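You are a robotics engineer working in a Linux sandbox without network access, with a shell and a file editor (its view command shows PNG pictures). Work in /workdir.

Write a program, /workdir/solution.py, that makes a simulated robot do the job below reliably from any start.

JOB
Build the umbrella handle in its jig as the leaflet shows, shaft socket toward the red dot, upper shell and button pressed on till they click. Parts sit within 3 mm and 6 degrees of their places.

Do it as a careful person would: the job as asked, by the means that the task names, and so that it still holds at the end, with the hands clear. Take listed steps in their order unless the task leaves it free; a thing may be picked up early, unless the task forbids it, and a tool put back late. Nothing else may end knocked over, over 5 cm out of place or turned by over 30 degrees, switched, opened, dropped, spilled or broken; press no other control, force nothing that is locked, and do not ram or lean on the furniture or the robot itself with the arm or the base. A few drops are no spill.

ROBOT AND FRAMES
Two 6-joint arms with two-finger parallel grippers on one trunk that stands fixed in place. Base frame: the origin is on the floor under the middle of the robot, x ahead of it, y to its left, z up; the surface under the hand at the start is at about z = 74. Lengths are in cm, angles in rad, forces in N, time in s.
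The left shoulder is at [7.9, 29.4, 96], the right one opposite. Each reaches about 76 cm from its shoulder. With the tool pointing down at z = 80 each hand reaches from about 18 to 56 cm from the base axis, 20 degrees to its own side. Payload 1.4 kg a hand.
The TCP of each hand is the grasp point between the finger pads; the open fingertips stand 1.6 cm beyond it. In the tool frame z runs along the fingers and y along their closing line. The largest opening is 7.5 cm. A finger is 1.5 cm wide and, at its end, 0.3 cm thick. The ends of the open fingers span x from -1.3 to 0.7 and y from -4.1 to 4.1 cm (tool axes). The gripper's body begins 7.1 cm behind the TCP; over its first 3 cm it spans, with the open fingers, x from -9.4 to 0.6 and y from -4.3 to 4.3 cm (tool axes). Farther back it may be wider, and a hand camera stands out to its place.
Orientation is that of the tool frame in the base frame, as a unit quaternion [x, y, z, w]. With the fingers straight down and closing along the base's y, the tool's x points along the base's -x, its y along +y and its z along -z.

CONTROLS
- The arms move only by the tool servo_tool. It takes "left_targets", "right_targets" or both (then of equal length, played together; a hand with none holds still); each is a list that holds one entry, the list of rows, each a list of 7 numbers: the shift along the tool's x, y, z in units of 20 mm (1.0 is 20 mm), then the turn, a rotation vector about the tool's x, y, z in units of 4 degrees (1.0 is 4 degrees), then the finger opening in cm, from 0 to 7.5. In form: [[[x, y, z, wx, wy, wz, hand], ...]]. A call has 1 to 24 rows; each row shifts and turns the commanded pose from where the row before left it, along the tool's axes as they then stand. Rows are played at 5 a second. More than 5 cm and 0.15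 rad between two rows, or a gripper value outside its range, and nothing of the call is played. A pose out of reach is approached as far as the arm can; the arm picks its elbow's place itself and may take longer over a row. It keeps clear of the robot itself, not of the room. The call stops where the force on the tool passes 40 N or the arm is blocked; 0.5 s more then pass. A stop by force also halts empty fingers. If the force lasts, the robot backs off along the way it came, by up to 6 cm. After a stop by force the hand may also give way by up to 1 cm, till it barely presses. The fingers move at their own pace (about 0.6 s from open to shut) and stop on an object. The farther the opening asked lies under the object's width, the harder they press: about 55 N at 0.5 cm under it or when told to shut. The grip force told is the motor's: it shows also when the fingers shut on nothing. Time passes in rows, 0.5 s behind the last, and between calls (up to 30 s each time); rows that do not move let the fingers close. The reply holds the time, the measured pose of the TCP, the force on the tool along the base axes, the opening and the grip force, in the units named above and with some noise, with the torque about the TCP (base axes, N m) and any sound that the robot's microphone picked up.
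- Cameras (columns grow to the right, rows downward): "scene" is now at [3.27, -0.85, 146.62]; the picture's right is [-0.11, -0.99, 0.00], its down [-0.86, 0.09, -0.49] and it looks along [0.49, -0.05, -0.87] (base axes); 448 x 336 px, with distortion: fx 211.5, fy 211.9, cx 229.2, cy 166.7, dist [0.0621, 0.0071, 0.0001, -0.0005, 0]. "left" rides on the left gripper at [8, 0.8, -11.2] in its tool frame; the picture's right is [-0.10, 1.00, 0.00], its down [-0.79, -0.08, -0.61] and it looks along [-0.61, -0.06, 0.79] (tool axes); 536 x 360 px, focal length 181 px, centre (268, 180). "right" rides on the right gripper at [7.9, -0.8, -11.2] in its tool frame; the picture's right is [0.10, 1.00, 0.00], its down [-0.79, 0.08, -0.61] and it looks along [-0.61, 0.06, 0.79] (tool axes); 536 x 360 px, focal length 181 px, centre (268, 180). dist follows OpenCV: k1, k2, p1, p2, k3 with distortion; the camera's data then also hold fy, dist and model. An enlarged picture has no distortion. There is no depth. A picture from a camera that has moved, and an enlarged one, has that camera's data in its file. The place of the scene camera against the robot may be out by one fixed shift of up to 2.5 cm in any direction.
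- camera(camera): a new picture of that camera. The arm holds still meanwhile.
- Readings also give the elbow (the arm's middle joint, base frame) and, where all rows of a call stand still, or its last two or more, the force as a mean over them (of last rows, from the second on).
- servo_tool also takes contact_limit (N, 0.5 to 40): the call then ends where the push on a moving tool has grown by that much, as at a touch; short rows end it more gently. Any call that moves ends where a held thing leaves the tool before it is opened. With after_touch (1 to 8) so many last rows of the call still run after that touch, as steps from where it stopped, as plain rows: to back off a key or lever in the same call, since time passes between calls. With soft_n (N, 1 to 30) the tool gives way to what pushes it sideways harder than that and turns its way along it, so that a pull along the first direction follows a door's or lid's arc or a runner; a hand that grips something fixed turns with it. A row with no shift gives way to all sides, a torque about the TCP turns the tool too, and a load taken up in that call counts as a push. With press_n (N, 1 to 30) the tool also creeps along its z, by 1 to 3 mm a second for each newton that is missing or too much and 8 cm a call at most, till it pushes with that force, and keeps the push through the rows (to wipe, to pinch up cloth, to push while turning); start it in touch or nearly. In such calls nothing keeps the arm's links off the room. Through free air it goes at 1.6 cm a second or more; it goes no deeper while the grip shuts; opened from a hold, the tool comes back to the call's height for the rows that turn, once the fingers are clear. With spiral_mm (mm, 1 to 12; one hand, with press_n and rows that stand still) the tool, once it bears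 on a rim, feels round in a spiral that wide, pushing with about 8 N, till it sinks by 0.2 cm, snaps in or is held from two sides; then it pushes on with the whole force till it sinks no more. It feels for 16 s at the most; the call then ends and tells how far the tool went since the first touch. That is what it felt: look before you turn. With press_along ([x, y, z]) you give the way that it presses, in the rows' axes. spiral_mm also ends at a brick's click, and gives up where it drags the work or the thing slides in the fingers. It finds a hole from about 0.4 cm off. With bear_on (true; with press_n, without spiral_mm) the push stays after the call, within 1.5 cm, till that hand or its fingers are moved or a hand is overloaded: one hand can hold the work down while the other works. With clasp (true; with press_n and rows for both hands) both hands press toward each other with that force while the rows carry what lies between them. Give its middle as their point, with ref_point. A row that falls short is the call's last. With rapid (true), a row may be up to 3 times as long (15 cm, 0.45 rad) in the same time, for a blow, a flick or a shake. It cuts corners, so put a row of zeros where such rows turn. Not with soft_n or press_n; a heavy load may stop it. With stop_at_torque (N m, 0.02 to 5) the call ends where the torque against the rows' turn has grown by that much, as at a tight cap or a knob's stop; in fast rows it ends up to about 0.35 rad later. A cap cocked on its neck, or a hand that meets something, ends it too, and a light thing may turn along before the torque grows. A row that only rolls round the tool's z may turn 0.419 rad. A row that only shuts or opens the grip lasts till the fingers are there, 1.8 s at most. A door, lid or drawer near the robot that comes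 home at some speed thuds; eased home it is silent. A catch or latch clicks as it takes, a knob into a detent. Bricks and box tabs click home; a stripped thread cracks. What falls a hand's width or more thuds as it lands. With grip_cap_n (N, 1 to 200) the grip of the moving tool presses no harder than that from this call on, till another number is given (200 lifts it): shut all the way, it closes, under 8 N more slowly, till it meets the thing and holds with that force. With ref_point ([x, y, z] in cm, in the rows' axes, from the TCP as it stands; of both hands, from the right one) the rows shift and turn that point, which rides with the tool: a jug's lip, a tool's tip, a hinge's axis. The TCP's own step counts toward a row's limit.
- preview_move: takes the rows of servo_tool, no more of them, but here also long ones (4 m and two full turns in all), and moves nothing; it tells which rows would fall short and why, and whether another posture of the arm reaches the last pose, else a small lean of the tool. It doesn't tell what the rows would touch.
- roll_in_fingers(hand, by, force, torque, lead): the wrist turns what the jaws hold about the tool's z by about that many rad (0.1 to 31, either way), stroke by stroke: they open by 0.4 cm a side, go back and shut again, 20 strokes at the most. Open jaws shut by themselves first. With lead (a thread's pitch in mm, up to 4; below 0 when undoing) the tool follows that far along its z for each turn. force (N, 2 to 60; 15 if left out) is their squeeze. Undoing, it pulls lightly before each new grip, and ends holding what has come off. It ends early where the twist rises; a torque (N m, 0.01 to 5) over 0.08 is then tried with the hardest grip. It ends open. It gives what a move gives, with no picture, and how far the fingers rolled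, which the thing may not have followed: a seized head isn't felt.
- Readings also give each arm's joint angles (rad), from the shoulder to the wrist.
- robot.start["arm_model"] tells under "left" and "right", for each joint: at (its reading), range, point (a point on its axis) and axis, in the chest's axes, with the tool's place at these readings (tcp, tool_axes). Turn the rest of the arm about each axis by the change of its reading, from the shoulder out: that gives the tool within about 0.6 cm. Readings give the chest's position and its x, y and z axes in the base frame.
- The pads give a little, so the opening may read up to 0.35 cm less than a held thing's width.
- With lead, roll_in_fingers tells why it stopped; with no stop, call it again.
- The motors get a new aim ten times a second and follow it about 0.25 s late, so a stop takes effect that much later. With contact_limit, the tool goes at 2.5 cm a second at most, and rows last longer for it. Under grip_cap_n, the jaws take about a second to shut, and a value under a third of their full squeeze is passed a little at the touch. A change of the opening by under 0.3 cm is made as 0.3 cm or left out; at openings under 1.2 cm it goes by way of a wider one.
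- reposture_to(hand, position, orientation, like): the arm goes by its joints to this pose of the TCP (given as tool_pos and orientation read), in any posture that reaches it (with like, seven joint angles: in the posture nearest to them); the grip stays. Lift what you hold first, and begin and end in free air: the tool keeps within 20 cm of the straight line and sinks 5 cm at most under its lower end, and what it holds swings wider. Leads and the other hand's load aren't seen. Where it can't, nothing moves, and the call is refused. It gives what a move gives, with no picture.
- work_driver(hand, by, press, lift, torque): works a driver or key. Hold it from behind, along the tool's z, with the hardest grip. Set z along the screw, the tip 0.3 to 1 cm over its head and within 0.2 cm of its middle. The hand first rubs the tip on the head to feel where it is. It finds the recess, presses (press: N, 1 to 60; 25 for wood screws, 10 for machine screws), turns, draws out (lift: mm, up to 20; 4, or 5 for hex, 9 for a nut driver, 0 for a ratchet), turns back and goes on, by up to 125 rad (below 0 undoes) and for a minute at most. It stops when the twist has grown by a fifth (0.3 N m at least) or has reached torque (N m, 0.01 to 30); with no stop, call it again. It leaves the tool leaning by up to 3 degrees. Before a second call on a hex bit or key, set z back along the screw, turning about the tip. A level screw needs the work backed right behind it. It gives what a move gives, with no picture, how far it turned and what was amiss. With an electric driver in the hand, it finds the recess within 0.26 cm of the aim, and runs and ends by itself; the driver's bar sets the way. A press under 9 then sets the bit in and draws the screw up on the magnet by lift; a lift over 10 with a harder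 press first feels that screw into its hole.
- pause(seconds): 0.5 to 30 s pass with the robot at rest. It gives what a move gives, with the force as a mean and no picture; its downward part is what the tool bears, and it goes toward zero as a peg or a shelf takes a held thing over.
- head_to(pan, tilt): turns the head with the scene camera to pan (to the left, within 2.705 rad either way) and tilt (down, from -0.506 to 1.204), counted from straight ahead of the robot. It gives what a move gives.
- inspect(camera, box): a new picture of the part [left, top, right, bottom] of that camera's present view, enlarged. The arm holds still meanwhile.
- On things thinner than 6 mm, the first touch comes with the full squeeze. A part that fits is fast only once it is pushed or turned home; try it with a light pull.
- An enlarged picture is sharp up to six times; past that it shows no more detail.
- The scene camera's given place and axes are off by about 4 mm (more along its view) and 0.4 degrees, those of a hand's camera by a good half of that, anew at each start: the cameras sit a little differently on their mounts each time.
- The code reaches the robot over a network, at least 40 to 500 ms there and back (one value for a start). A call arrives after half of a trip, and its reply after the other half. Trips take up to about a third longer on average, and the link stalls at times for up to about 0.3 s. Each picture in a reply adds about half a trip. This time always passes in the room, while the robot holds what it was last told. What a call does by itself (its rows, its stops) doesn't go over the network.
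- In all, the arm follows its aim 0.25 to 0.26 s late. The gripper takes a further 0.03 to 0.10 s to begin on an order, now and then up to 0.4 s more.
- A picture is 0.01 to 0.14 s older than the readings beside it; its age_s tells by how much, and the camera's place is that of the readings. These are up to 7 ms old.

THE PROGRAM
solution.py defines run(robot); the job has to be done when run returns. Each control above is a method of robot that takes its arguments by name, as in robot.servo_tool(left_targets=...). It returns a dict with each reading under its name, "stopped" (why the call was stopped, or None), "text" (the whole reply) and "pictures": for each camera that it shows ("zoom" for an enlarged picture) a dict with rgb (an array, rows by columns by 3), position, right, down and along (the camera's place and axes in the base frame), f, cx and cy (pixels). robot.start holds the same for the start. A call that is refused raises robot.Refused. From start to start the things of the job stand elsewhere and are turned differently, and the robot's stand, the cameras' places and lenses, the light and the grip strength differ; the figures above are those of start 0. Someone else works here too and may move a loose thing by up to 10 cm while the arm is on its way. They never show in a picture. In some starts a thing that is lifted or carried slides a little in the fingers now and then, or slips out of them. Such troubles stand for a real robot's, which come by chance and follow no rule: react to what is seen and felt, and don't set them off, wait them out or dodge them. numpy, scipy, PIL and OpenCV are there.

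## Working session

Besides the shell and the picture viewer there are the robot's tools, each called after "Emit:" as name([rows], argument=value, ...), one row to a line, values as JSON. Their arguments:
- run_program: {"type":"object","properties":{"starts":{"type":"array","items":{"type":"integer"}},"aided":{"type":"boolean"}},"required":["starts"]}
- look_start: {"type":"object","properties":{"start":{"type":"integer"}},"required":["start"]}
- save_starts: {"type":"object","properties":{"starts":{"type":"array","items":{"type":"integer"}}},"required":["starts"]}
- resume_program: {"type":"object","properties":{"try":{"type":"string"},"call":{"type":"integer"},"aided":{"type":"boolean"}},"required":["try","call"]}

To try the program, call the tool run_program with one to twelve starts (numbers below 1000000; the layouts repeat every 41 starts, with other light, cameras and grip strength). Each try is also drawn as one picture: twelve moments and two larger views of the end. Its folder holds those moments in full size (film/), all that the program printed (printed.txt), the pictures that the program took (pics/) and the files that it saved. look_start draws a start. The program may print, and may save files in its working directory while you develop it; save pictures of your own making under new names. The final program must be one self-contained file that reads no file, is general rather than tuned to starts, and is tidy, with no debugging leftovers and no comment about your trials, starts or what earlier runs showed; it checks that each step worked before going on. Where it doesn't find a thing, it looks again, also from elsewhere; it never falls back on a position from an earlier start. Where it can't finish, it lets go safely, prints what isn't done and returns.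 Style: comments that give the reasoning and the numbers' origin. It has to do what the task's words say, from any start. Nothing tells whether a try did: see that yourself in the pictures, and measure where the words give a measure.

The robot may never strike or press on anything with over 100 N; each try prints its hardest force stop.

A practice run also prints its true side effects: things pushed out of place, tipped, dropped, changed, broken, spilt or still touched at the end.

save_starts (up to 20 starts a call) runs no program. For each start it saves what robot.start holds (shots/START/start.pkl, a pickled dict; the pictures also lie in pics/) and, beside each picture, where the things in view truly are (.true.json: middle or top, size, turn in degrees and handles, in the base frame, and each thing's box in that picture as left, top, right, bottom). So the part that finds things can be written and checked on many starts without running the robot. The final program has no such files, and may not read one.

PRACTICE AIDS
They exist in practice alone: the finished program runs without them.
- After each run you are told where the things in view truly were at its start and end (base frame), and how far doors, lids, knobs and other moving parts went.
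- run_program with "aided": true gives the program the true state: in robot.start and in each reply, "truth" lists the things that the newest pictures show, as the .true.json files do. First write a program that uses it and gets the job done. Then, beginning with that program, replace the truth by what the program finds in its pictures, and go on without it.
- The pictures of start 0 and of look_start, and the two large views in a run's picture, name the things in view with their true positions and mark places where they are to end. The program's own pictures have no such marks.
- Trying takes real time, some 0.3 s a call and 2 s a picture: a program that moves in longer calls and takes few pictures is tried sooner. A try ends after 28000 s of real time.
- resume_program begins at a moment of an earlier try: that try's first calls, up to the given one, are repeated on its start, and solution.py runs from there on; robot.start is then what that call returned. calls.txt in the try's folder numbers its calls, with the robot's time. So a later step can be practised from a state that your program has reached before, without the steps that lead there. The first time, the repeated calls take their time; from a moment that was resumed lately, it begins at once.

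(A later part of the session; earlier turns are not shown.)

```bash
cd /workdir; cat src/70_room.py
```

```text
# ----------------------------------------------------------------------------
# The room: where things are, what the cameras say of them, and safe ways
# ----------------------------------------------------------------------------

class Thing(Frame):
    """A part somewhere in the room; it counts once it has been seen."""

    def __init__(self, belief, part):
        super().__init__(belief)
        self.part, self.seen = part, False


def finger_points():
    """Points on a finger's skin, close together near the tip: x, y from the pad, z."""
    points = []
    for z in (1.6, 1.3, 1, 0.6, 0.1, -0.5, -1.1, -2, -3, -4, -5, -6.2):
        back = np.interp(-z, (-1.6, 2, 6.2), (-0.45, -4, -9.4))
        thick = np.interp(-z, (-1.6, 1.1, 6.5), (0.3, 0.77, 3.0))
        points += itertools.product(np.linspace(0.6, back, 4 if z > 0 else 6), (0, thick), [z])
    return np.array(points)


FINGER_POINTS = finger_points()
# Balls (x, y, z, radius) round the gripper's rail and motor and the camera, with 0.5 cm to spare.
HAND_BALLS = np.array(
    [(x, y, -8.5, 2.3) for x in (-8, -4.4, -0.8) for y in (-3.3, 0, 3.3)]
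    + [(-4.4, 0, -12, 3.8), (-4.4, 0, -16.5, 4), (2, 0, -12.5, 1.5), (5, 0, -12.5, 1.5), (8.7, 0, -12.1, 3)])
# The parts boxes are the tallest loose things on the table.
CLUTTER_HEIGHT = 4.3
# The arms stand on a plinth; the robot's guard keeps the hands before or over this edge (x, z).
PLINTH = (17.4, 85.0)


class Room:
    def __init__(self, robot):
        self.robot, self.belief = robot, Belief()
        self.table = Frame(self.belief, None, shift(z=TABLE), (0, 0, 0.2, 0, 0, 0))
        self.arms = [Arm(robot, self.belief, side) for side in ('left', 'right')]
        # The head's given place may be out by 2.5 cm, its axes by 0.4 degrees.
        self.head = Frame(self.belief, None, camera_pose(robot.start['pictures']['scene']))
        self.scene = Camera(self.head, np.eye(4), np.repeat([1.5, 0.008], 3), 'scene', robot.start)
        self.things = {part: Thing(self.belief, part)
                       for part in (JIG, LEAFLET, *(step.part for step in STEPS))}
        self.overview = self.free = self.inland = self.clutter = None

    def other(self, arm):
        return self.arms[arm is self.arms[0]]

    @property
    def level(self):
        return self.table.pose[2, 3]

    def seat_of(self, step):
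        return self.things[step.base].pose @ step.seat

    # ---- Seeing

    def bodies(self, camera, skip=None):
        """All known shapes with their poses in a camera's axes."""
        found = [(thing.part, thing.pose) for thing in self.things.values()
                 if thing.seen and thing is not skip]
        found += [(shape, arm.pose @ where) for arm in self.arms for shape, where in arm.fingers()]
        back = inverse(camera.pose)
        return [(shape, back @ where) for shape, where in found]

    def in_front(self, camera, thing, margin=1.0):
        """The bodies that may hide some of thing from camera."""
        middle = apply(inverse(camera.pose) @ thing.pose, thing.part.middle)
        near = []
        for shape, where in self.bodies(camera, thing):
            centre = apply(where, shape.middle)
            nearest = np.clip(centre @ middle / (middle @ middle), 0, 1) * middle
            if np.linalg.norm(centre - nearest) < shape.radius + thing.part.radius + margin:
                near.append((shape, where))
        return near

    def snap(self, camera, points, margin):
        """A hand camera's enlarged picture of these points and margin cm round them."""
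        box = camera.box(points, margin)
        if box is None:
            return None
        zoom = self.robot.inspect(camera=camera.name, box=box)['pictures']['zoom']
        rgb, centre = zoom['rgb'], (zoom['cx'], zoom['cy'])
        # The arm may have crept on since its last readings.
        camera.parent.note(camera_pose(zoom) @ inverse(camera.mount))
        self.balance(camera, Picture(rgb, zoom['f'], centre))
        return Picture((rgb + DARK) / camera.table, zoom['f'], centre)

    def balance(self, camera, raw):
        """Takes the table's colour from where a picture should show nothing else."""
        if self.free is None:
            return
        pixels = np.mgrid[5:raw.size[0]:12, 5:raw.size[1]:12].reshape(2, -1).T
        rays, eye = raw.rays(pixels), camera.pose
        places = apply(eye, rays * (TABLE - eye[2, 3]) / np.minimum(rays @ eye[2, :3], -0.01)[:, None])
        bare = TableView.lookup(self.free, places) > 0.7
        for shape, where in self.bodies(camera):
            back = inverse(where)
            bare &= np.isinf(shape.first_hit(back[:3, 3], rays @ back[:3, :3].T))
        if bare.sum() > 60:
            camera.table = commonest_colour(raw.colours[pixels[bare, 1], pixels[bare, 0]])

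    def observe(self, camera, picture, thing, least=0.6):
        """Looks for thing where it is expected, and believes the fit if it is a good one."""
        if picture is None:
            return False
        expected, covariance = self.belief.expect(camera, thing)
        # A coil looks larger or smaller than its tube, so its size tells nothing of its distance.
        sight = np.r_[inverse(expected)[:3, 3] - thing.part.middle, 0, 0, 0] * 0.15 * (thing.part is SPRING)
        slack = np.outer(sight, sight)
        fit = search_near(picture, thing.part, expected, covariance, slack, self.in_front(camera, thing))
        off = between(expected, fit.pose)
        # Colours fade in the hand's shade; the edges then have to make up for it.
        # 40 is far more than chance gives to six errors, each in its standard deviations.
        good = (fit.support >= least + max(0, 0.2 - fit.colour)
                and off @ np.linalg.solve(covariance + slack, off) < 40)
        if good:
            self.belief.accept(camera, thing, fit, slack)
        return good

    def look(self, camera, thing, least=0.6):
        """Takes a picture just large enough for thing, and observes it."""
        doubt = np.sqrt(np.linalg.eigvalsh(self.belief.expect(camera, thing)[1][:3, :3])[-1])
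        picture = self.snap(camera, apply(thing.pose, thing.part.corners), 0.4 + 2.5 * doubt)
        return self.observe(camera, picture, thing, least)

    def is_reversed(self, camera, thing):
        """Whether a part that was just seen fits better end for end; it is then believed so."""
        part = thing.part
        if part.turns != 1:
            return False
        picture = self.snap(camera, apply(thing.pose, np.vstack([part.corners, apply(part.twin, part.corners)])), 0.6)
        seen, others = inverse(camera.pose) @ thing.pose, self.in_front(camera, thing)
        straight, twin = (fit_part(picture, part, where, where, np.diag(np.repeat([0.2, 0.03], 3)) ** 2, others)
                          for where in (seen, seen @ part.twin))
        if twin.support > straight.support + 0.03:
            thing.turn_over(part.twin)
            return True
        return False

    def calibrate(self, arm):
        """Finds how the camera sits on the hand from the fingers' outline at three openings."""
        views = []
        for opening in (1.5, 4.5, arm.OPEN):
            arm.grip(opening)
            tips = [(0, side * opening / 2, z) for side in (1, -1) for z in (1.6, -1.5)]
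            picture = self.snap(arm.camera, apply(arm.pose, tips), 1.2)
            views += [(picture, shape, where, ()) for shape, where in arm.fingers()]
        expected, covariance = self.belief.expect(arm.camera, arm)
        fit = Fit(views, expected, expected, covariance, (30, 22, 15, 10, 6, 4, 3, 2))
        if fit.support > 0.7:
            self.belief.accept(arm.camera, arm, fit)
            arm.calibrated = True

    def lay_down(self, thing, where, doubt):
        """Believes that thing lies on the table about there, within doubt cm."""
        local = inverse(self.table.pose) @ where
        thing.seen = True
        thing.restart(self.table, local, np.zeros(6))
        self.let_slide(thing, doubt, doubt / thing.part.radius)

    def let_slide(self, thing, doubt, twist):
        """Allows that thing has moved on its level by about doubt cm and twist rad."""
        back = adjoint(pose(thing.pose[:3, :3].T))
        spread = back @ np.diag([doubt, doubt, 0.01, 0.003, 0.003, min(twist, 0.2)])
        self.belief.covariance[thing.slot, thing.slot] += spread @ spread.T

    def find(self, camera, picture, part, fallen=False):
        """Searches all the table in a picture for part, where no other thing is known to be."""
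        thing = self.things[part]
        view = TableView(picture, camera.pose, self.level)
        rests = [shift(z=JIG_PLATE if part is JIG else 0)] + TUMBLED[part] * fallen
        allowed = np.ones(view.bare.shape) if self.inland is None else 1.0 * (self.inland > -2)
        for other in self.things.values():
            if other.seen and other is not thing:
                allowed *= view.distance_to(other.part, other.pose) > 0.3
        others = [body for body in self.bodies(camera, thing) if body[0] in FINGERS.values()]
        score, where, rest = view.search(part, rests, allowed, others * (camera is not self.scene))
        if score < 0.75:
            return False
        # Its distance is better told by the table that it lies on than by its size.
        middle, eye = apply(where, part.middle), view.camera[:3, 3]
        height = view.level + apply(rest, part.middle)[2]
        middle = eye + (middle - eye) * (height - eye[2]) / (middle[2] - eye[2])
        level = turn(z=yaw_of(where @ inverse(rest))) @ rest
        self.lay_down(thing, shift(*(middle - level[:3, :3] @ part.middle)) @ pose(level[:3, :3]), 3.0)
        if part is JIG:
            thing.loosen((0, 0, 0.1, 0, 0, 0))
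        expected, covariance = self.belief.expect(camera, thing)
        self.belief.accept(camera, thing, fit_part(picture, part, inverse(view.camera) @ where,
                                                   expected, covariance))
        return True

    def find_on_jig(self, camera, picture, part):
        """Searches for a part that has fallen onto the jig or the shell, where it may lean any way."""
        thing, jig = self.things[part], self.things[JIG]
        allowed = TableView.distance_to(JIG, jig.pose) < 1
        rests, others = [np.eye(4)] + TUMBLED[part], self.bodies(camera, thing)
        score, where, _ = max((TableView(picture, camera.pose, jig.pose[2, 3] + height)
                               .search(part, rests, allowed, others, False) for height in (0, 0.9, 1.8)),
                              key=lambda found: found[0])
        if score < 0.55:
            return False
        thing.restart(jig, inverse(jig.pose) @ where, np.repeat([0.4, 0.1], 3))
        thing.seen = self.observe(camera, picture, thing, 0.7)
        return thing.seen

    def find_red_dot(self):
        """Makes sure that the jig's +x is the end with the red dot; its outline is much the same both ways."""
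        jig, ways = self.things[JIG], (np.eye(4), turn(z=np.pi))
        spots = [apply(inverse(self.scene.pose) @ jig.pose @ way, [RED_DOT]) for way in ways]
        reds = [sample(self.overview.likeness(RED), self.overview.project(spot))[0] for spot in spots]
        jig.turn_over(ways[np.argmax(reds)])
        return max(reds) > 0.3

    def take_overview(self):
        """The table round where the head looks, stitched from twelve enlargements."""
        corners = itertools.product((-105, -35, 35), (-92, -44, 4, 52))
        boxes = [np.tile(self.scene.centre + corner, 2) + (0, 0, 80, 60) for corner in corners]
        tiles = [self.robot.inspect(camera='scene', box=[int(v) for v in box])['pictures']['zoom']
                 for box in boxes]
        self.head.local = camera_pose(tiles[0])
        rgb, f, centre = stitch(tiles)
        u, v = centre.astype(int)
        self.scene.table = commonest_colour(rgb[v - 120:v + 200:4, u - 200:u + 250:4])
        self.overview = Picture((rgb + DARK) / self.scene.table, f, centre)

    def find_leaflet(self):
        """The leaflet stands behind the jig, 7 to 13 cm from its middle."""
        leaflet, jig = self.things[LEAFLET], self.things[JIG].pose
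        self.lay_down(leaflet, jig @ turn(z=np.pi * (jig[0, 1] < 0)) @ shift(4, 10, -JIG_PLATE), 0)
        leaflet.loosen((4, 3, 0.7, 0.02, 0.01, 0.04))
        if not self.observe(self.scene, self.overview, leaflet):
            leaflet.local = leaflet.local @ shift(y=-3)

    def chart(self):
        """Maps, in cm, how far each place is from what is not bare table, from its edge and from clutter."""
        view = TableView(self.overview, self.scene.pose, self.level)
        _, labels = cv2.connectedComponents(
            cv2.morphologyEx(np.uint8(view.bare > 0.7), cv2.MORPH_OPEN, np.ones((5, 5), np.uint8)))
        jig = view.distance_to(JIG, self.things[JIG].pose) < 4
        table = labels == np.bincount(labels[jig & (labels > 0)], minlength=2).argmax()
        # The parts, with their shadows, will not stay where they are.
        parts = [view.distance_to(step.part, self.things[step.part].pose) < 2
                 for step in STEPS if self.things[step.part].seen]
        self.free = cv2.distanceTransform(np.uint8(np.any([table, *parts], 0)), cv2.DIST_L2, 5) * view.CELL
        top = cv2.fillConvexPoly(np.uint8(table), cv2.convexHull(cv2.findNonZero(np.uint8(table))), 1)
        self.inland = (cv2.distanceTransform(top, cv2.DIST_L2, 5)
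                       - cv2.distanceTransform(1 - top, cv2.DIST_L2, 5)) * view.CELL
        # A box is coloured at its foot and its top; that takes off its slant in the picture.
        solid = [cv2.morphologyEx(np.uint8(view.lay_out(self.overview.colourful(), height) > 0.5),
                                  cv2.MORPH_CLOSE, np.ones((25, 25), np.uint8)) for height in (0.3, 3.8)]
        # Parts are too small or too low to leave 3 cm square of it.
        clutter = cv2.morphologyEx(solid[0] & solid[1] & ~table, cv2.MORPH_OPEN, np.ones((15, 15), np.uint8))
        for part in (LOWER, UPPER, LEAFLET):
            clutter &= view.distance_to(part, self.things[part].pose) > 2
        self.clutter = cv2.distanceTransform(1 - clutter, cv2.DIST_L2, 5) * view.CELL

    # ---- Keeping clear

    def balls(self, arm, joints, openings, held=None):
        """Balls round an arm in each posture: centres and radii. held: (part, pose in hand)."""
        tools, points, _ = arm.chain.forward(joints + arm.offsets())
        wide = np.broadcast_to(openings, len(joints))[:, None, None] * (0, 0.5, 0)
        local = [(FINGER_POINTS + wide) * (1, side, 1) for side in (1, -1)]
        local.append(np.broadcast_to(HAND_BALLS[:, :3], (len(joints), len(HAND_BALLS), 3)))
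        radii = [np.zeros(2 * len(FINGER_POINTS)), HAND_BALLS[:, 3]]
        if held:
            skin = apply(held[1], held[0].point[::max(1, len(held[0].point) // 60)])
            local.append(np.broadcast_to(skin, (len(joints), *skin.shape)))
            radii.append(np.zeros(len(skin)))
        centres = [np.concatenate(local, 1) @ tools[:, :3, :3].transpose(0, 2, 1) + tools[:, None, :3, 3]]
        for start, end, count in ((1, 2, 6), (2, 3, 7), (3, 4, 2)):
            parts = np.linspace(0, 1, count)[:, None]
            centres.append(points[:, None, start] * (1 - parts) + points[:, None, end] * parts)
            radii.append(np.full(len(parts), 4.5))
        return np.concatenate(centres, 1), np.concatenate(radii)

    def clearance(self, arm, joints, openings, held=None, skip=(), mind_other=True):
        """For each posture, the least gap between the arm and anything, up to 3 cm."""
        centres, radii = self.balls(arm, joints, openings, held)
        points = centres.reshape(-1, 3)
        heights = points[:, 2] - self.level
        # Fingertips are meant to come close to the table.
        gaps = heights + 0.4
        if self.clutter is not None:
            gaps = np.minimum(gaps, np.maximum(TableView.lookup(self.clutter, points), heights - CLUTTER_HEIGHT))
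        reach = np.tile(radii, len(joints)) + 3
        for thing in self.things.values():
            if thing.seen and thing not in skip and thing is not arm.held:
                local = apply(inverse(thing.pose), points)
                near = np.maximum(thing.part.low - local, local - thing.part.high).max(1) < reach
                if near.any():
                    gaps[near] = np.minimum(gaps[near], thing.part.depth(local[near]))
        gaps = gaps.reshape(len(joints), -1) - radii
        # The guard goes by the readings.
        read = self.balls(arm, joints - arm.offsets(), openings, held)[0]
        beyond = read[..., ::2] - PLINTH
        gaps = np.minimum(gaps, np.linalg.norm(np.maximum(beyond, 0), axis=2) - radii)
        if mind_other:
            other = self.other(arm)
            theirs, their_radii = self.balls(other, other.joints[None], other.gap)
            mine, some = (np.flatnonzero((r > 0) | (np.arange(len(r)) % 12 == 0)) for r in (radii, their_radii))
            apart = np.linalg.norm(centres[:, mine, None] - theirs[0, some], axis=3) - their_radii[some]
            # The robot's own guard wants some room between the arms, too.
            gaps[:, mine] = np.minimum(gaps[:, mine], apart.min(2) - radii[mine] - 3)
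        return np.minimum(gaps.min(1), 3)

    def route(self, arm, end, level, inward):
        """Postures on a way up to a level of the TCP, across and down to the end posture.

        The way across lies inward cm nearer to the shoulder than its ends.
        """
        ends = np.array([arm.joints, end])
        tops = arm.chain.forward(ends)[0]
        tops[:, 2, 3] = np.maximum(tops[:, 2, 3], level)
        tops[:, :2, 3] += inward * unit(arm.chain.foot - tops[:, :2, 3])
        top_joints = arm.chain.solve(tops, ends)[0]
        corners = [ends[0], *top_joints, ends[1]]
        # 16 cm a second with an empty hand, half of that with a part.
        pace = 1.6 if arm.held else 3.2
        legs = []
        for start, stop in zip(corners, corners[1:]):
            length = np.linalg.norm((stop - start) * (50, 45, 30, 20, 20, 14))
            if length < 0.05:
                continue
            count = int(1.5 * length / pace) + 2
            parts = (np.arange(count) + 1) / count
            parts = (parts ** 2 * (3 - 2 * parts))[:, None]
            joints = start * (1 - parts) + stop * parts
            tools = arm.chain.forward(joints)[0]
            heights = arm.chain.forward(np.array([start, stop]))[0][:, 2, 3]
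            tools[:, 2, 3] = heights[0] + parts[:, 0] * (heights[1] - heights[0])
            legs.append(arm.chain.solve(tools, joints)[0])
        return np.vstack([arm.joints, *legs])

    def clearest_way(self, arm, end):
        """The tool's poses on the lowest clear way, or else the clearest, and the room it lacks."""
        held = arm.held and (arm.held.part, arm.held.local)
        best = None, np.inf
        for height, inward in itertools.product((0, 3.5, 5, 7, 10, 14, 19, 25, 31), (0, 4)):
            joints = self.route(arm, end, TABLE + height, inward)
            gaps = self.clearance(arm, joints, arm.gap, held)
            # The hand strays by about 1 cm while it moves; the ends are as near as they are.
            tools = arm.chain.forward(joints)[0]
            from_ends = [np.linalg.norm(tools[:, :3, 3] - tools[i, :3, 3], axis=1) for i in (0, -1)]
            wanted = np.minimum(gaps[0] + 0.2 * from_ends[0], gaps[-1] + 0.2 * from_ends[1]) - 0.3
            lack = np.max(np.minimum(wanted, 1.3 if held else 2.0) - gaps)
            if lack < best[1]:
                best = tools, lack
            if lack <= 0:
                break
        return best

    def travel(self, arm, goal, end=None):
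        """Takes the hand to goal by the lowest clear way; a part that slips then falls least."""
        if end is None:
            end, reached = (each[0] for each in arm.solve(goal[None]))
            if not reached:
                raise Trouble(f'the {arm.side} arm does not reach there')
        tools, lack = self.clearest_way(arm, end)
        if lack > 0 and not self.is_parked(self.other(arm)):
            self.park(self.other(arm))
            tools, lack = self.clearest_way(arm, end)
        if lack > 0.8:
            raise Trouble(f'no clear way for the {arm.side} arm')
        last = arm.as_read(goal, end)
        arm.play([*tools[1:-1], last, last, last, last])

    @staticmethod
    def parking(arm):
        """A pose and posture drawn in beside the shoulder, out of the head's view of the table."""
        bearing = 1.2 * np.sign(arm.chain.foot[1])
        goal = shift(*arm.chain.foot, TABLE + 27) @ turn(z=bearing) @ shift(23) @ turn(y=np.pi)
        return goal, arm.solve(goal[None])[0][0]

    def is_parked(self, arm):
        return np.abs(arm.joints - self.parking(arm)[1]).max() < 0.1

    def park(self, arm):
        if not self.is_parked(arm):
            goal, joints = self.parking(arm)
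            tools = self.clearest_way(arm, joints)[0]
            arm.play([*tools[1:], tools[-1], tools[-1]])

    def viewpoints(self, arm, target, distance, elevations):
        """Reachable, clear hand poses whose camera looks at target past the fingers.

        Returns their poses, postures, costs and lines of sight.
        """
        goals, sights = [], []
        for bearing, elevation, roll in itertools.product(
                np.radians(np.arange(0, 360, 15)), np.radians(elevations), np.radians([0, 45, -45, 90, -90])):
            axes = turn(z=bearing) @ turn(y=np.pi / 2 + elevation) @ turn(z=roll)
            # The line of sight lies 10 degrees off the tool's z, which keeps the fingers out of it.
            goals.append(shift(*target) @ axes @ shift(z=-distance) @ turn(y=0.17) @ shift(*-arm.camera.local[:3, 3]))
            sights.append(axes[:3, 2])
        goals, sights = np.array(goals), np.array(sights)
        joints, reached = arm.solve(goals)
        goals, sights, joints = goals[reached], sights[reached], joints[reached]
        gaps = self.clearance(arm, joints, arm.OPEN) if len(joints) else np.zeros(0)
        costs = arm.chain.strain(joints) + 0.2 * joints[:, arm.chain.ROLL] ** 2 + 3 - gaps
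        clear = gaps > 1.5
        return goals[clear], joints[clear], costs[clear], sights[clear]

    def go_and_see(self, arms, target, distance, elevations, used):
        """Takes one of these arms' cameras to a view of target unlike those used, which it adds to.

        Returns the arm, or None if none can.
        """
        options = []
        for arm in arms:
            for goal, joints, cost, sight in zip(*self.viewpoints(arm, target, distance, elevations)):
                cost += sum(2 * np.exp(-np.linalg.norm(joints - old)) + 2 * np.exp(-3 * np.linalg.norm(sight - way))
                            for old, way in used)
                options.append((cost + self.is_parked(arm), arm, goal, joints, sight))
        if not options:
            return None
        _, arm, goal, joints, sight = min(options, key=lambda option: option[0])
        used.append((joints, sight))
        self.park(self.other(arm))
        self.travel(arm, goal, joints)
        if arm.opening < arm.OPEN:
            arm.grip(arm.OPEN)
        return arm
```

```bash
cd /workdir; cat src/75_plans.py
```

```text
# ----------------------------------------------------------------------------
# Plans: which arm takes a part and how, and whether it needs a stop on the way
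# ----------------------------------------------------------------------------

# How much wider than a part the fingers open to take it, and at least to let it go.
PICK_SPARE, RELEASE_SPARE = 1.4, 0.5
# The gripper's body meets the table when it leans beyond -25 degrees, its camera beyond 48.
PITCHES = np.radians(np.arange(-20, 46, 5))
# In the planner's costs, 1 is a mild drawback and 10 is barely possible.
STOP_COST, NO_WAY = 5, 50.0


class Hold:
    """An arm's hand on a part: its pose, the pinch's middle and the way out, in the part's frame."""

    def __init__(self, cost, arm, hand, centre, width, back, grip=None):
        self.cost, self.arm, self.hand = cost, arm, hand
        self.centre, self.width, self.back, self.grip = centre, width, back, grip


def repeats_of(part):
    """The turns about z that leave a part looking the same."""
    count = part.turns or 24
    return np.array([turn(z=2 * np.pi * i / count) for i in range(count)])


def sight_cost(step, hold):
    """How badly the hand's camera would see the part go in: hidden shell, or a flat view."""
    hand, camera = step.seat @ hold.hand, hold.arm.camera.local[:3, 3]
    points = apply(inverse(hand), LOWER.point[::20])
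    hits = [shape.first_hit(camera - Y * side * hold.width / 2, points - camera)
            for side, shape in FINGERS.items()]
    # Distance is what a camera tells worst; from above, that error does no harm.
    flat = np.linalg.norm(unit(hand[:3, :3] @ camera)[:2])
    return 4 * np.mean(np.min(hits, 0) < 1) + 4 * flat ** 2


def finger_skin(hands, openings):
    """Points on both fingers for each of these hand poses."""
    wide = np.broadcast_to(openings, len(hands))[:, None, None] * Y / 2
    points = np.concatenate([(FINGER_POINTS + wide) * (1, side, 1) for side in (1, -1)], 1)
    return points @ hands[:, :3, :3].transpose(0, 2, 1) + hands[:, None, :3, 3]


def headroom(hands, openings):
    """The z of the lowest point of the fingers and the hand's body for each hand pose."""
    balls = hands[:, 2, :3] @ HAND_BALLS[:, :3].T + hands[:, 2, 3:] - HAND_BALLS[:, 3] + 0.3
    return np.minimum(finger_skin(hands, openings)[..., 2].min(1), balls.min(1))


def least_lean(part, hand, width):
    """The part's pose over a table, as upright and low as this hand on it allows, and how awkward that is.

    Let go at up to 25 degrees, even the block still falls on its foot: it tips at 35.
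    """
    for lean in np.radians([0, 8, 16, 25, 40, 60, 90, 180]):
        turns = np.array([turn(*lean * np.array([x, y, 0])) for x, y in circle(0, 0, 1, 16)])
        turns[:, 2, 3] = -(turns[:, 2, :3] @ part.corners.T).min(1)
        drops = np.maximum(0, 0.1 - headroom(turns @ hand, width + RELEASE_SPARE))
        if drops.min() <= 0.6 * (lean == 0):
            break
    return raised(turns[drops.argmin()], drops.min()), lean + 2 * (lean > 0.5) + 0.5 * drops.min()


class Planner:
    def __init__(self, room):
        self.room, self.chance = room, np.random.default_rng(0)

    def rate(self, arm, hands, openings, skip):
        """The cost of each hand pose; infinite if it cannot be had."""
        joints, reached = arm.solve(hands)
        costs = np.full(len(hands), np.inf)
        if reached.any():
            reached[reached] = arm.solve(raised(hands[reached], 3.0), joints[reached])[1]
        if reached.any():
            openings = np.broadcast_to(openings, len(hands))[reached]
            gaps = self.room.clearance(arm, joints[reached], openings, skip=skip, mind_other=False)
            costs[reached] = np.where(gaps > 0.03, arm.chain.strain(joints[reached])
                                      + 8 * np.maximum(0, 0.6 - gaps), np.inf)
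        return costs

    def holds(self, step, where, placing):
        """For each arm, grip, side and pitch, the best hold on the part at where."""
        repeats, found = repeats_of(step.part), []
        flips = (0, np.pi) if step.part.turns == 1 else (0,)
        for arm, grip in itertools.product(self.room.arms, step.grips):
            kinds = list(itertools.product(flips, PITCHES))
            hands = np.array([repeats @ grip.hand(*kind) for kind in kinds])
            costs = self.rate(arm, raised(where @ hands.reshape(-1, 4, 4), grip.lift * placing),
                              grip.width + (RELEASE_SPARE if placing else PICK_SPARE),
                              [self.room.things[step.part]]).reshape(len(kinds), -1)
            for (_, pitch), row, choices in zip(kinds, costs, hands):
                # Leaning by 15 degrees sets the pads squarest on a part.
                found.append(Hold(row.min() + 2 * (pitch - 0.26) ** 2, arm, choices[row.argmin()],
                                  (grip.x, 0, step.part.middle[2]), grip.width, Z, grip))
        return found

    def loose_holds(self, arm, thing, count=20000):
        """Holds that will do to fetch a far, leaning or tumbled part, found by random trial."""
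        part, chance = thing.part, self.chance
        picks = chance.integers(len(PINCHES[part]), size=count)
        centres, lines, widths = (np.array(column)[picks] for column in zip(*PINCHES[part]))
        closing = unit(lines + chance.normal(size=(count, 3)) * chance.choice([0.02, 0.25], (count, 1)))
        askew = np.arccos(np.sum(closing * lines, 1).clip(0, 1))
        closing *= chance.choice([1, -1], (count, 1))
        level = unit(np.cross(closing, -thing.pose[2, :3]))
        pitch = chance.uniform(-0.45, 1.05, (count, 1))
        along = np.cos(pitch) * np.cross(level, closing) - np.sin(pitch) * level
        across = np.cross(closing, along)
        # The spot of the pad that meets the pinch, and how far that is from the pad's rim.
        pad_x, pad_z = chance.uniform(-0.4, 0.5, count), 1.5 - 0.7 * chance.random(count) ** 1.5
        margin = np.min([0.6 - pad_x, 1.6 - pad_z, 0.7 * (pad_x - pad_z + 2.06)], 0)
        hands = np.tile(np.eye(4), (count, 1, 1))
        hands[:, :3] = np.stack([across, closing, along,
                                 centres - pad_x[:, None] * across - pad_z[:, None] * along], 2)
        costs = 1 + 12 * askew + 12 * np.maximum(0, 0.5 - margin)
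        good = np.flatnonzero(askew < 0.5)
        good = good[headroom(thing.pose @ hands[good], widths[good] + PICK_SPARE) > self.room.level + 0.12]
        good = good[arm.solve(thing.pose @ hands[good])[1]][:3000] if len(good) else good
        # The open fingers must pass the part, and the pinch be the first that they close on.
        for back, spare in ((0, 0.1 + 2 * askew), *((back, PICK_SPARE) for back in (0, 0.7, 1.5, 3))):
            skin = finger_skin(hands[good] @ shift(z=-back), (widths + spare)[good])
            good = good[part.depth(skin.reshape(-1, 3)).reshape(skin.shape[:2]).min(1) > 0.03]
        if not len(good):
            return []
        costs[good] += self.rate(arm, thing.pose @ hands[good], widths[good] + PICK_SPARE, [thing])
        # A tumbled part needs a hand that lets it be set upright.
        good = good[np.argsort(costs[good] + 6 * np.maximum(0, along[good, 2] + 0.6))[:200]]
        return [Hold(costs[i] + 6 * least_lean(part, hands[i], widths[i])[1], arm, hands[i],
                     centres[i], widths[i], -along[i]) for i in good]

    def elbow_room(self, thing):
        """Maps how far each place is from the other things, the clutter and the table's edge."""
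        room = self.room
        charts = [room.inland, room.clutter] + [TableView.distance_to(other.part, other.pose)
                                                for other in room.things.values() if other.seen and other is not thing]
        return np.min(charts, 0)

    def best_stop(self, step, hold, hand, onward):
        """Where to set the part down from this hand on it, for one of the onward holds to take it up.

        Returns the cost and the part's pose there, before its lean.
        """
        room, part, thing = self.room, step.part, self.room.things[step.part]
        stance = least_lean(part, hand, hold.width)[0]
        space = np.minimum(room.free + 0.5, self.elbow_room(thing))
        places = TableView.GRID[::13, ::13][space[::13, ::13] > 2]
        turns = np.array([turn(z=yaw) for yaw in np.radians(np.arange(0, 360, 20))])
        rims = part.point[::8] @ turns[:, :2, :3].transpose(0, 2, 1) + places[:, None, None]
        margins = TableView.lookup(space, rims.reshape(-1, 2)).reshape(rims.shape[:3]).min(2)
        # 1.5 cm round the part are needed, 3 are welcome.
        crowded = np.where(margins > 1.5, np.maximum(0, 3 - margins), np.inf)
        for each in (thing, room.things[JIG]):
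            crowded += 0.02 * np.linalg.norm(places - each.pose[:2, 3], axis=1)[:, None]
        chosen = np.argsort(crowded.min(1))[:70]
        spots = np.vstack([shift(*places[i], room.level) @ turns for i in chosen])
        costs = crowded[chosen].ravel() + self.rate(hold.arm, spots @ stance @ hand, hold.width + PICK_SPARE, [thing])
        later = np.full(len(spots), NO_WAY)
        for each in onward:
            later = np.minimum(later, each.cost + self.rate(each.arm, spots @ each.hand,
                                                            each.width + PICK_SPARE, [thing]))
        # It can be taken up by any of its like sides.
        later = later.reshape(len(spots) // 18, part.turns or 18, -1)
        costs += np.broadcast_to(later.min(1, keepdims=True), later.shape).ravel()
        return costs.min(), spots[costs.argmin()]

    def drag(self, thing):
        """How to draw a far part nearer with the shut fingertips: arm, hand at its top, and the way."""
        corners = apply(thing.pose, thing.part.corners)
        face = corners[corners[:, 2] > corners[:, 2].max() - 0.1]
        top = face.mean(0)
        arm = min(self.room.arms, key=lambda arm: np.linalg.norm(top[:2] - arm.chain.foot))
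        outward = turn(z=np.arctan2(*(top[:2] - arm.chain.foot)[::-1]))
        edge = ((face - top) @ outward[:3, 0]).max()
        hands = np.array([outward @ turn(z=yaw) @ turn(y=np.pi - lean) @ turn(z=roll) for yaw, lean, roll in np.radians(
            list(itertools.product((-15, 0, 15), range(20, 66, 3), range(-90, 91, 15))))])
        tips = finger_skin(hands, 0)
        lowest = tips[np.arange(len(tips)), tips[..., 2].argmin(1)]
        # Past the far edge the tips hook the part; on its top they slip by half of the way.
        for reach in (edge + 0.8, edge + 0.3, 0.6 * edge, 0):
            hands[:, :3, 3] = top + reach * outward[:3, 0] - lowest
            costs = self.rate(arm, hands, 0, [thing])
            if np.isfinite(costs.min()):
                break
        ways = [apply(outward @ turn(z=aside), (-length, 0, 0))
                for length in (7, 4) for aside in np.radians([0, 20, -20, 40, -40, 60, -60])]
        space = self.elbow_room(thing)
        for way in ways if np.isfinite(costs.min()) else ():
            track = np.linspace(0, 1, 8)[:, None] * way
            gaps = TableView.lookup(space, (corners + track[:, None]).reshape(-1, 3)).reshape(8, -1).min(1)
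            hand = hands[costs.argmin()]
            if (gaps.min() >= min(gaps[0], 0.6)
                    and np.isfinite(self.rate(arm, np.array([shift(*at) @ hand for at in track]), 0, [thing])).all()):
                return arm, hand, way
        return None

    def seating_holds(self, step):
        holds = self.holds(step, self.room.seat_of(step), True)
        for hold in holds:
            hold.cost += sight_cost(step, hold)
        return holds

    @staticmethod
    def best_few(holds):
        """The cheapest hold for each arm, width and side of the part; three at the most."""
        kinds = {}
        for hold in sorted(holds, key=lambda hold: hold.cost):
            if np.isfinite(hold.cost):
                kinds.setdefault((hold.arm, hold.width, hold.hand[0, 0] + hold.hand[1, 0] > 0), hold)
        return list(kinds.values())[:3]

    def plan(self, step):
        """The hold to take the part with, and the holds to go on with if it needs a stop; or None."""
        thing = self.room.things[step.part]
        picks, places = self.holds(step, thing.pose, False), self.seating_holds(step)
        pick, place = min(zip(picks, places), key=lambda pair: pair[0].cost + pair[1].cost)
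        best, onward = (pick.cost + place.cost, pick, None), self.best_few(places)
        if min(hold.cost for hold in picks) > 5:
            picks += [hold for arm in self.room.arms for hold in self.loose_holds(arm, thing)]
        for hold in self.best_few(picks) if onward else ():
            if hold.cost + STOP_COST + onward[0].cost < best[0]:
                cost = hold.cost + STOP_COST + self.best_stop(step, hold, hold.hand, onward)[0]
                best = min(best, (cost, hold, onward), key=lambda option: option[0])
        return best[1:] if best[0] < NO_WAY else (None, None)
```

```bash
cd /workdir; cat src/80_job.py
```

```text
# ----------------------------------------------------------------------------
# The job
# ----------------------------------------------------------------------------

GRIP_FORCE = 40
# Push fits go home under 6 to 30 N; the robot stops a move at 40.
PRESS_FORCE = 32
# Where to aim when a part has come to rest on a rim: along and across the
# camera's line of sight, which is the less certain way, about the play apart.
PECKS = [(0, 0), (0.1, 0), (-0.1, 0), (0.2, 0), (-0.2, 0), (0, 0.1), (0, -0.1)]
# A part sits if it is this near to its seat: cm sideways, cm up, rad. The job allows
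# 0.3 cm and 6 degrees; a part that is caught on a rib is 0.7 cm up or leans by over 10.
SITS = np.array([0.25, 0.3, np.radians(5)])
ATTEMPTS = 15


class Job:
    def __init__(self, robot):
        self.room = Room(robot)
        self.arms, self.things = self.room.arms, self.room.things
        self.planner = Planner(self.room)
        # shaken: a hand has been at the jig since the shell was last found in its place.
        self.done, self.shaken = set(), False

    # ---- Finding the things

    def survey(self):
        room = self.room
        for arm in self.arms:
            room.calibrate(arm)
        for arm in self.arms:
            room.park(arm)
        room.take_overview()
        if not (room.find(room.scene, room.overview, JIG) and room.find_red_dot()):
            raise Trouble('the jig and its red dot are not in sight')
        room.find_leaflet()
        for part in (LOWER, UPPER, BUTTON, EYE, BLOCK, CATCH, SOCKET, SPRING):
            room.find(room.scene, room.overview, part)
        room.chart()
        # Three views of the jig tell the errors of an arm's joints, and the head's.
        for arm in self.arms:
            used = []
            for distance, elevations in ((30, (60, 75)), (25, (55, 70)), (23, (45, 60))):
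                if room.go_and_see([arm], self.things[JIG].pose[:3, 3], distance, elevations, used):
                    room.look(arm.camera, self.things[JIG])
        room.chart()

    def scan(self, part, place, used, reach=10):
        """Searches round a place with a hand's camera."""
        room = self.room
        target = np.r_[place[:2], room.level]
        arm = room.go_and_see(self.arms, target, 24, (45, 60, 75, 88), used)
        if arm is None:
            return False
        picture = room.snap(arm.camera, target + np.c_[circle(0, 0, reach, 8), np.zeros(8)], 1)
        if room.find(arm.camera, picture, part, fallen=True):
            return True
        jig = self.things[JIG]
        if np.linalg.norm(jig.pose[:3, 3] - target) < reach + 2 and room.look(arm.camera, jig):
            return room.find_on_jig(arm.camera, room.snap(arm.camera, apply(jig.pose, JIG.corners), 0.5), part)
        return False

    def search(self, part):
        """Looks where the part last was, then with the head, then all over the table with the hands."""
        room, thing, used = self.room, self.things[part], []
        last = thing.pose[:3, 3] if thing.parent else self.things[JIG].pose[:3, 3]
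        if self.scan(part, last, used):
            return
        for arm in self.arms:
            room.park(arm)
        room.take_overview()
        if room.find(room.scene, room.overview, part, fallen=True):
            return
        grid = TableView.GRID[40::65, ::65].reshape(-1, 2)
        grid = grid[TableView.lookup(room.inland, grid) > -4]
        grid = grid[np.argsort(np.linalg.norm(grid - last[:2], axis=1))]
        for place in (last, self.things[JIG].pose[:3, 3], self.things[JIG].pose[:3, 3], *grid):
            if self.scan(part, place, used):
                return
        raise Lost(f'the {part.name} is nowhere in sight')

    # ---- Checking

    def sight(self, arm, thing, least):
        """Measures a part on the table, which the hand may have brushed."""
        if not self.room.look(arm.camera, thing, least):
            thing.loosen(np.repeat((0.25, 0.05), 3))
            thing.seen = self.room.look(arm.camera, thing, 0.7)
            if not thing.seen:
                raise Trouble(f'the {thing.part.name} is not where it was')

    def check_hold(self, arm, picture=None):
        """Measures how the part sits in the fingers; it may have slid since the last look."""
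        room, thing = self.room, arm.held
        if arm.gap < arm.hold.width - 0.6:
            raise Trouble(f'the {thing.part.name} has left the fingers')
        for doubt, least in ((0.01 if picture else 0.03, 0.68), (0.15, 0.68), (0.3, 0.6)):
            thing.loosen(np.repeat((doubt, 0.7 * doubt), 3))
            if room.observe(arm.camera, picture, thing, least) if picture else room.look(arm.camera, thing, least):
                return
        raise Trouble(f'the {thing.part.name} does not show in the fingers')

    def watch(self, arm, step):
        """Measures what the step's part goes onto, and the part itself if it is held; returns the picture."""
        room = self.room
        points = np.vstack([apply(self.things[part].pose, part.corners) for part in (step.part, LOWER)])
        picture = room.snap(arm.camera, points, 0.4)
        base = self.things[step.base]
        if step.part is UPPER:
            # It hides the lower shell, and the jig round them tells as much.
            room.observe(arm.camera, picture, self.things[JIG], 0.5)
            room.observe(arm.camera, picture, base, 0.5)
        elif not room.observe(arm.camera, picture, base, 0.5):
            base.loosen(np.repeat((0.15, 0.02), 3))
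            if not room.look(arm.camera, base, 0.55):
                raise Trouble(f'the {step.base.name} does not show in its place')
        if arm.held:
            self.check_hold(arm, picture)
        return picture

    def misfit(self, step):
        """How far the part is off its seat, in shares of what is allowed."""
        part, off = step.part, inverse(self.room.seat_of(step)) @ self.things[step.part].pose
        miss = apply(off, part.middle) - part.middle
        angle = tilt_of(off)
        if part.turns:
            angle = np.linalg.norm(rot_vector((off @ repeats_of(part))[:, :3, :3]), axis=1).min()
        return np.max(np.array([np.linalg.norm(miss[:2]), abs(miss[2]), angle]) / SITS)

    def check_seat(self, step, arm):
        """Whether a part that should be in its seat is: seen from where the hand is, then from two more sides."""
        room, thing, used = self.room, self.things[step.part], []
        seat = step.seat @ min(repeats_of(step.part), key=lambda repeat: np.linalg.norm(
            (room.seat_of(step) @ repeat - thing.pose)[:3, :3]))
        found = False
        for view in range(3):
            if view or arm is None:
                arm = room.go_and_see(self.arms, room.seat_of(step)[:3, 3], 19, (55, 70, 85), used) or arm
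            if arm is None:
                break
            room.look(arm.camera, self.things[JIG])
            picture = self.watch(arm, step)
            for spread in ((0.08, 0.08, 0.15, 0.04, 0.04, 0.04), (0.25, 0.25, 0.45, 0.2, 0.2, 0.2)):
                if found:
                    thing.loosen(np.multiply(spread, 0.4))
                else:
                    thing.restart(self.things[step.base], seat, spread)
                if room.observe(arm.camera, picture, thing, 0.68):
                    found = True
                    break
            if found and self.misfit(step) < 1:
                return True
        thing.seen = found
        return False

    # ---- Taking and letting go

    def pick(self, thing, hold):
        room, arm, name = self.room, hold.arm, thing.part.name

        def goal(back=0.0):
            return thing.pose @ shift(*back * hold.back) @ hold.hand

        room.park(room.other(arm))
        room.travel(arm, goal(4.0))
        arm.grip(hold.width + PICK_SPARE)
        room.let_slide(thing, 0.2, 0.05)
        self.sight(arm, thing, 0.65)
        if room.is_reversed(arm.camera, thing):
            raise Trouble(f'the {name} lies the other way round')
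        arm.move(goal(2.0), pace=0.5)
        self.sight(arm, thing, 0.65)
        arm.move(goal(0.2), pace=0.5)
        for _ in range(5):
            self.sight(arm, thing, 0.55)
            miss = (goal() - arm.pose)[:3, 3]
            if np.all(np.abs(miss) < (0.13, 0.13, 0.08)):
                break
            arm.glide(shift(*0.8 * miss) @ arm.aim)
        arm.grip(max(hold.width - 1.0, 0), grip_cap_n=GRIP_FORCE)
        if not -0.4 < arm.gap - hold.width < (0.2 if hold.grip else 0.9):
            room.let_slide(thing, 0.4, 0.2)
            raise Trouble(f'the fingers did not close on the {name}')
        thing.hand_over(arm)
        arm.held, arm.hold = thing, hold
        # The jaws have drawn it to their middle and may have turned it.
        thing.local = shift(y=-apply(thing.local, hold.centre)[1]) @ thing.local
        thing.loosen(np.repeat((0.05, 0.03) if hold.grip else (0.15, 0.15), 3))
        arm.rise(1.5)
        self.check_hold(arm)

    def let_go(self, arm):
        """Opens the fingers as wide as there is room for, and lifts the hand off."""
        openings = np.minimum(arm.gap + np.array([RELEASE_SPARE, 1.1, PICK_SPARE]), arm.OPEN)
        gaps = self.room.clearance(arm, np.tile(arm.joints, (3, 1)), openings, mind_other=False)
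        arm.grip(openings[np.flatnonzero(gaps >= min(gaps[0], 0.15))[-1]])
        if arm.gap < arm.opening - 0.15:
            # The tips bear on the shell's walls from inside, and would lift it.
            arm.grip(arm.gap - 0.3)
        if arm.held:
            arm.held.hand_over(self.room.table)
        arm.held = None
        arm.rise(3.0)

    def set_down(self, step, arm, onward):
        """Puts the held part on bare table, where one of the onward holds can take it."""
        room, thing = self.room, arm.held

        def goal(height):
            hand = inverse(thing.local)
            return raised(spot, height) @ least_lean(step.part, hand, arm.hold.width)[0] @ hand

        cost, spot = self.planner.best_stop(step, arm.hold, inverse(thing.local), onward)
        if np.isinf(cost):
            raise Trouble(f'no place to set the {step.part.name} down')
        room.travel(arm, goal(1.8))
        thing.loosen(np.repeat((0.1, 0.1), 3))
        room.look(arm.camera, thing)
        arm.move(goal(0.8), pace=0.5)
        bottom = goal(-0.3)
        self.lower(arm, lambda: bottom, 0.6)
        spot[:2, 3] = thing.pose[:2, 3]
        self.let_go(arm)
        room.lay_down(thing, spot, 0.3)
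        thing.seen = room.look(arm.camera, thing, 0.65)

    def draw_near(self, thing, arm, hand, way):
        """Drags a part over the table with the shut fingertips."""
        room, on_part = self.room, inverse(thing.pose) @ hand
        room.park(room.other(arm))
        room.travel(arm, raised(hand, 3.0))
        arm.grip(3.0)
        room.let_slide(thing, 0.2, 0.05)
        self.sight(arm, thing, 0.65)
        arm.grip(0, grip_cap_n=GRIP_FORCE)
        arm.move(raised(thing.pose @ on_part, 1.0), pace=0.5)
        self.lower(arm, lambda: raised(thing.pose @ on_part, -0.7), 0.7, lambda: room.look(arm.camera, thing))
        start = arm.pose
        # The arm sags less as it draws in, so the aim sinks to keep up the push.
        arm.glide(shift(*way[:2], -0.3) @ arm.aim, pace=0.3)
        room.lay_down(thing, shift(*(arm.pose - start)[:2, 3]) @ thing.pose, 0.8)
        arm.rise(3.0)
        arm.grip(4.0)
        thing.seen = room.look(arm.camera, thing, 0.65)

    # ---- Putting in

    def seating(self, step, arm):
        """The part's turn and the height to let go at that suit how it sits in the fingers."""
        thing, hold = arm.held, arm.hold
        options = list(itertools.product(repeats_of(step.part), (0, 0.1, 0.2, 0.3)))
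        hands = np.array([self.room.seat_of(step) @ shift(z=hold.grip.lift + more) @ repeat @ inverse(thing.local)
                          for repeat, more in options])
        costs = self.planner.rate(arm, hands, hold.width + RELEASE_SPARE, [thing])
        # A second choice should not turn the hand round over the shell.
        costs += [10 * more for _, more in options] + 0.2 * np.linalg.norm(hands[:, :3, 0] - arm.pose[:3, 0], axis=1)
        if np.isinf(costs.min()):
            raise Trouble(f'the {step.part.name} sits too badly in the fingers')
        repeat, more = options[costs.argmin()]
        return repeat, hold.grip.lift + more

    def place(self, step, arm):
        room, thing = self.room, arm.held

        def goal(height):
            return shift(*aside) @ room.seat_of(step) @ shift(z=height) @ repeat @ inverse(thing.local)

        aside = error = np.zeros(3)
        for _ in range(3):
            # If the part has slid on the way, the hand has to stand otherwise.
            repeat, lift = self.seating(step, arm)
            if np.linalg.norm(between(arm.pose, goal(step.entry + 1.6)) * np.repeat((1, 10), 3)) < 1.5:
                break
            room.travel(arm, goal(step.entry + 1.6))
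            self.check_hold(arm)
        room.look(arm.camera, self.things[JIG])
        sight = unit((thing.pose - arm.camera.pose)[:3, 3])
        axes = turn(z=np.arctan2(sight[1], sight[0]))[:3, :2]
        for peck in [PECKS[0]] * step.one_rim + PECKS:
            aside = error + axes @ peck
            if step.base is not JIG:
                room.let_slide(self.things[LOWER], 0.05, 0.01)
            self.watch(arm, step)
            arm.move(goal(step.entry + 0.7), pace=0.4)
            left = self.lower(arm, lambda: goal(lift), step.entry - lift, lambda: self.watch(arm, step))
            # Where there is but one rim, the height of the touch tells the error along the line of sight.
            surprise = np.clip(lift + left - step.entry, -0.35, 0.35) * step.one_rim
            if left and abs(surprise) > 0.07:
                error = error + sight * surprise / sight[2]
            elif left and self.sweep(arm, axes):
                left = self.lower(arm, lambda: goal(lift), np.inf)
            self.watch(arm, step)
            if not left and np.linalg.norm((goal(lift) - arm.pose)[:2, 3]) < 0.5:
                return
            arm.rise(max(0, step.entry + 1.2 - (arm.pose - goal(0))[2, 3]))
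            self.check_hold(arm)
        raise Trouble(f'the {step.part.name} does not go in')

    def lower(self, arm, goal, entry, watch=None):
        """Lowers the hand onto goal() in short steps; returns how far over it it is held up, or 0.

        From entry cm over the goal on, the part may touch what it has to pass.
        """
        lags, waits = [], 0
        for _ in range(30):
            if watch and (arm.pose - goal())[2, 3] > entry - 0.2:
                watch()
            miss, twist = (goal() - arm.pose)[:3, 3], rot_vector(arm.pose[:3, :3].T @ goal()[:3, :3])
            above, lag = -miss[2] - entry, (arm.reading - arm.aim)[:3, 3]
            if miss[2] > -0.08:
                return 0.0
            # In free air the hand trails its aim by up to 4 mm; each one more is a push of 0.5 N.
            if above > 0.4 or not lags:
                lags.append(np.clip(lag[2], 0, 0.4))
            if lag[2] > np.median(lags) + (1.2 if above > 0.4 else 0.6 if above > -0.35 else 0.9):
                break
            aside = 0.6 * miss[:2]
            # Against a wall the aim would run away, and the part would bind.
            aside[(np.abs(lag[:2]) > 0.5) & (aside * lag[:2] < 0)] = 0
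            waiting = 0 < above < 0.45 and np.linalg.norm(miss[:2]) > 0.08 and waits < 4
            waits += waiting
            down = 0.0 if waiting else min(0.22 if above > -0.35 else 0.3, 0.05 - miss[2])
            arm.glide(shift(*aside, -down) @ arm.aim @ turn(*0.4 * twist * (above > 0)), rest=2)
        return -miss[2] * (miss[2] < -0.25)

    @staticmethod
    def sweep(arm, axes):
        """Rubs the part lightly over the rim that it rests on; true if it sinks in.

        The aim swings by up to 7 mm, of which the soft arm passes on about half.
        """
        height, middle = arm.reading[2, 3], raised(arm.aim, 0.35)
        for size in (0.45, 0.7):
            angles = np.arange(1, 19) * 2 * np.pi / 9
            asides = size * np.c_[np.sin(angles), 0.6 * np.sin(1.5 * angles)] @ axes.T
            arm.play([shift(*aside) @ middle for aside in asides] + [middle] * 2)
            if arm.reading[2, 3] < height - 0.2:
                return True
        return False

    @staticmethod
    def press(arm, force, snaps):
        """Pushes down, by 2 N more each time, till a new snap is heard or up to force; then eases off."""
        start, joints = arm.reading, arm.joints
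        for push in np.arange(2, 1.4 * force, 2):
            moved = (arm.reading - start)[:3, 3]
            # A snap takes 0.2 cm and the arm bends by 0.025 cm a newton; more means that the fingers slide.
            if arm.snaps > snaps or np.linalg.norm(moved[:2]) > 0.45 or -moved[2] > 0.6 + 0.025 * push:
                break
            if arm.glide(arm.bearing_down(joints, push), pace=0.4)[arm.side + '_mean force'][2] > force:
                break
        arm.glide(start, pace=0.6)
        return arm.snaps > snaps

    def push_home(self, step):
        """Presses on a part that lies loosely in its place with the shut fingers; true if it clicks."""
        room, thing = self.room, self.things[step.part]
        corners = step.part.corners
        top = corners[corners[:, 2] > step.part.high[2] - 0.1].mean(0)
        hands = np.array([Grip(top[0], 0, top[2], 0).hand(yaw, pitch)
                          for yaw in np.radians(np.arange(0, 360, 15)) for pitch in PITCHES])
        # The more upright the fingers, the less they slide.
        costs = np.array([self.planner.rate(arm, thing.pose @ hands, 0, [thing]) + 8 * hands[:, 2, 2]
                          for arm in self.arms])
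        if np.isinf(costs.min()):
            raise Trouble(f'no way to press on the {step.part.name}')
        arm, hand = self.arms[costs.min(1).argmin()], hands[costs.min(0).argmin()]
        room.park(room.other(arm))
        room.travel(arm, raised(thing.pose @ hand, 2.5))
        room.look(arm.camera, self.things[JIG])
        arm.grip(0, grip_cap_n=GRIP_FORCE)
        arm.move(raised(thing.pose @ hand, 0.9), pace=0.4)
        snaps = arm.snaps
        self.lower(arm, lambda: raised(thing.pose @ hand, -0.8), 0.8, lambda: room.look(arm.camera, self.things[JIG]))
        # A part that only has to slide in gets a light push.
        clicked = self.press(arm, PRESS_FORCE if step.clicks else 5, snaps)
        arm.rise(2.5)
        arm.grip(4.0)
        return clicked if step.clicks else self.check_seat(step, arm)

    # ---- The steps

    def advance(self, step, mishaps):
        """Does the next thing that brings the part toward its seat; true once it is there."""
        thing = self.things[step.part]
        lost = not thing.seen
        if lost:
            self.search(step.part)
        if self.shaken and step.base is LOWER and not (step.part is UPPER and self.misfit(step) < 8):
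            self.review(STEPS[:1])
        self.shaken = False
        if lost and self.misfit(step) < 4:
            return self.settle(step, None)
        if step.part in REVERSIBLE and thing.pose[:3, 2] @ (-0.7, 0, 1) < 0:
            # Its upper side is then the one that a hand reaches more easily.
            thing.turn_over(shift(*step.part.middle) @ turn(x=np.pi) @ shift(*-step.part.middle))
        hold, onward = self.planner.plan(step)
        drag = (hold is None or (hold.cost > 7 and mishaps > 1)) and tilt_of(thing.pose) < 0.1 and self.planner.drag(thing)
        if drag and np.linalg.norm(drag[1][:2, 3] - drag[0].chain.foot) > 55:
            self.draw_near(thing, *drag)
            return False
        if hold is None:
            raise Trouble(f'no way to take the {step.part.name} to its place')
        arm = hold.arm
        self.pick(thing, hold)
        if onward:
            self.set_down(step, arm, onward)
            return False
        snaps, self.shaken = arm.snaps, True
        self.place(step, arm)
        if step.clicks and self.press(arm, step.clicks, snaps):
            self.done.add(step)
        self.let_go(arm)
        if not self.settle(step, arm):
            raise Trouble(f'the {step.part.name} does not sit')
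        self.shaken = False
        return True

    def settle(self, step, arm):
        """Checks a part that lies in or near its seat, and pushes it home if that is all it lacks."""
        sits = self.check_seat(step, arm)
        if step in self.done or (sits and not step.clicks):
            return True
        return self.things[step.part].seen and self.misfit(step) < 2.2 and self.push_home(step)

    def recover(self, step):
        """After a mishap: gets the hands clear, and sets down what one of them still holds."""
        for arm in self.arms:
            thing = arm.held
            if thing and arm.gap < arm.hold.width - 0.6:
                thing.hand_over(self.room.table)
                arm.held, thing.seen = None, False
            elif not thing and arm.gap > arm.opening + 0.3:
                self.let_go(arm)
            if arm.pose[2, 3] < self.room.level + 8:
                arm.rise(2.5)
            if arm.held:
                self.set_down(step, arm, self.planner.best_few(self.planner.seating_holds(step)))

    def install(self, step):
        troubled, mishaps = False, 0
        for _ in range(ATTEMPTS):
            try:
                if troubled:
                    self.recover(step)
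                troubled = False
                if step in self.done or self.advance(step, mishaps):
                    self.done.add(step)
                    return
            except Trouble as trouble:
                print(f'{step.part.name}: {trouble}')
                troubled, mishaps = True, mishaps + 1
        raise Lost(f'the {step.part.name} would not go into its place')

    def build(self):
        self.survey()
        for step in STEPS:
            if step.part is UPPER:
                self.review(STEPS[:STEPS.index(step)])
            self.install(step)

    def review(self, steps):
        """Looks over the parts before the upper shell hides them, and puts back any that has shifted."""
        arm = self.room.go_and_see(self.arms, self.things[LOWER].pose[:3, 3], 19, (70, 85), [])
        for step in steps:
            # The catch hides the spring, but sits at its height only on top of it.
            if step.part is not SPRING and not self.check_seat(step, arm):
                self.done.remove(step)
                self.install(step)
                arm = None

    def finish(self):
        """Leaves the hands empty and clear."""
        for arm in self.arms:
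            try:
                if arm.held:
                    self.recover(next(step for step in STEPS if step.part is arm.held.part))
            except Trouble:
                # With nowhere better to go, the part is let down where it is till it touches.
                bottom = raised(arm.pose, self.room.level - arm.pose[2, 3])
                self.lower(arm, lambda: bottom, 0)
                self.let_go(arm)
        for arm in self.arms:
            self.room.park(arm)


def run(robot):
    job = Job(robot)
    for stage in (job.build, job.finish):
        try:
            stage()
        except (Trouble, Lost, robot.Refused) as trouble:
            print(f'Giving up: {trouble}')
    missing = [step.part.name for step in STEPS if step not in job.done]
    print('Not in place: ' + ', '.join(missing) if missing else 'The handle is built.')
```

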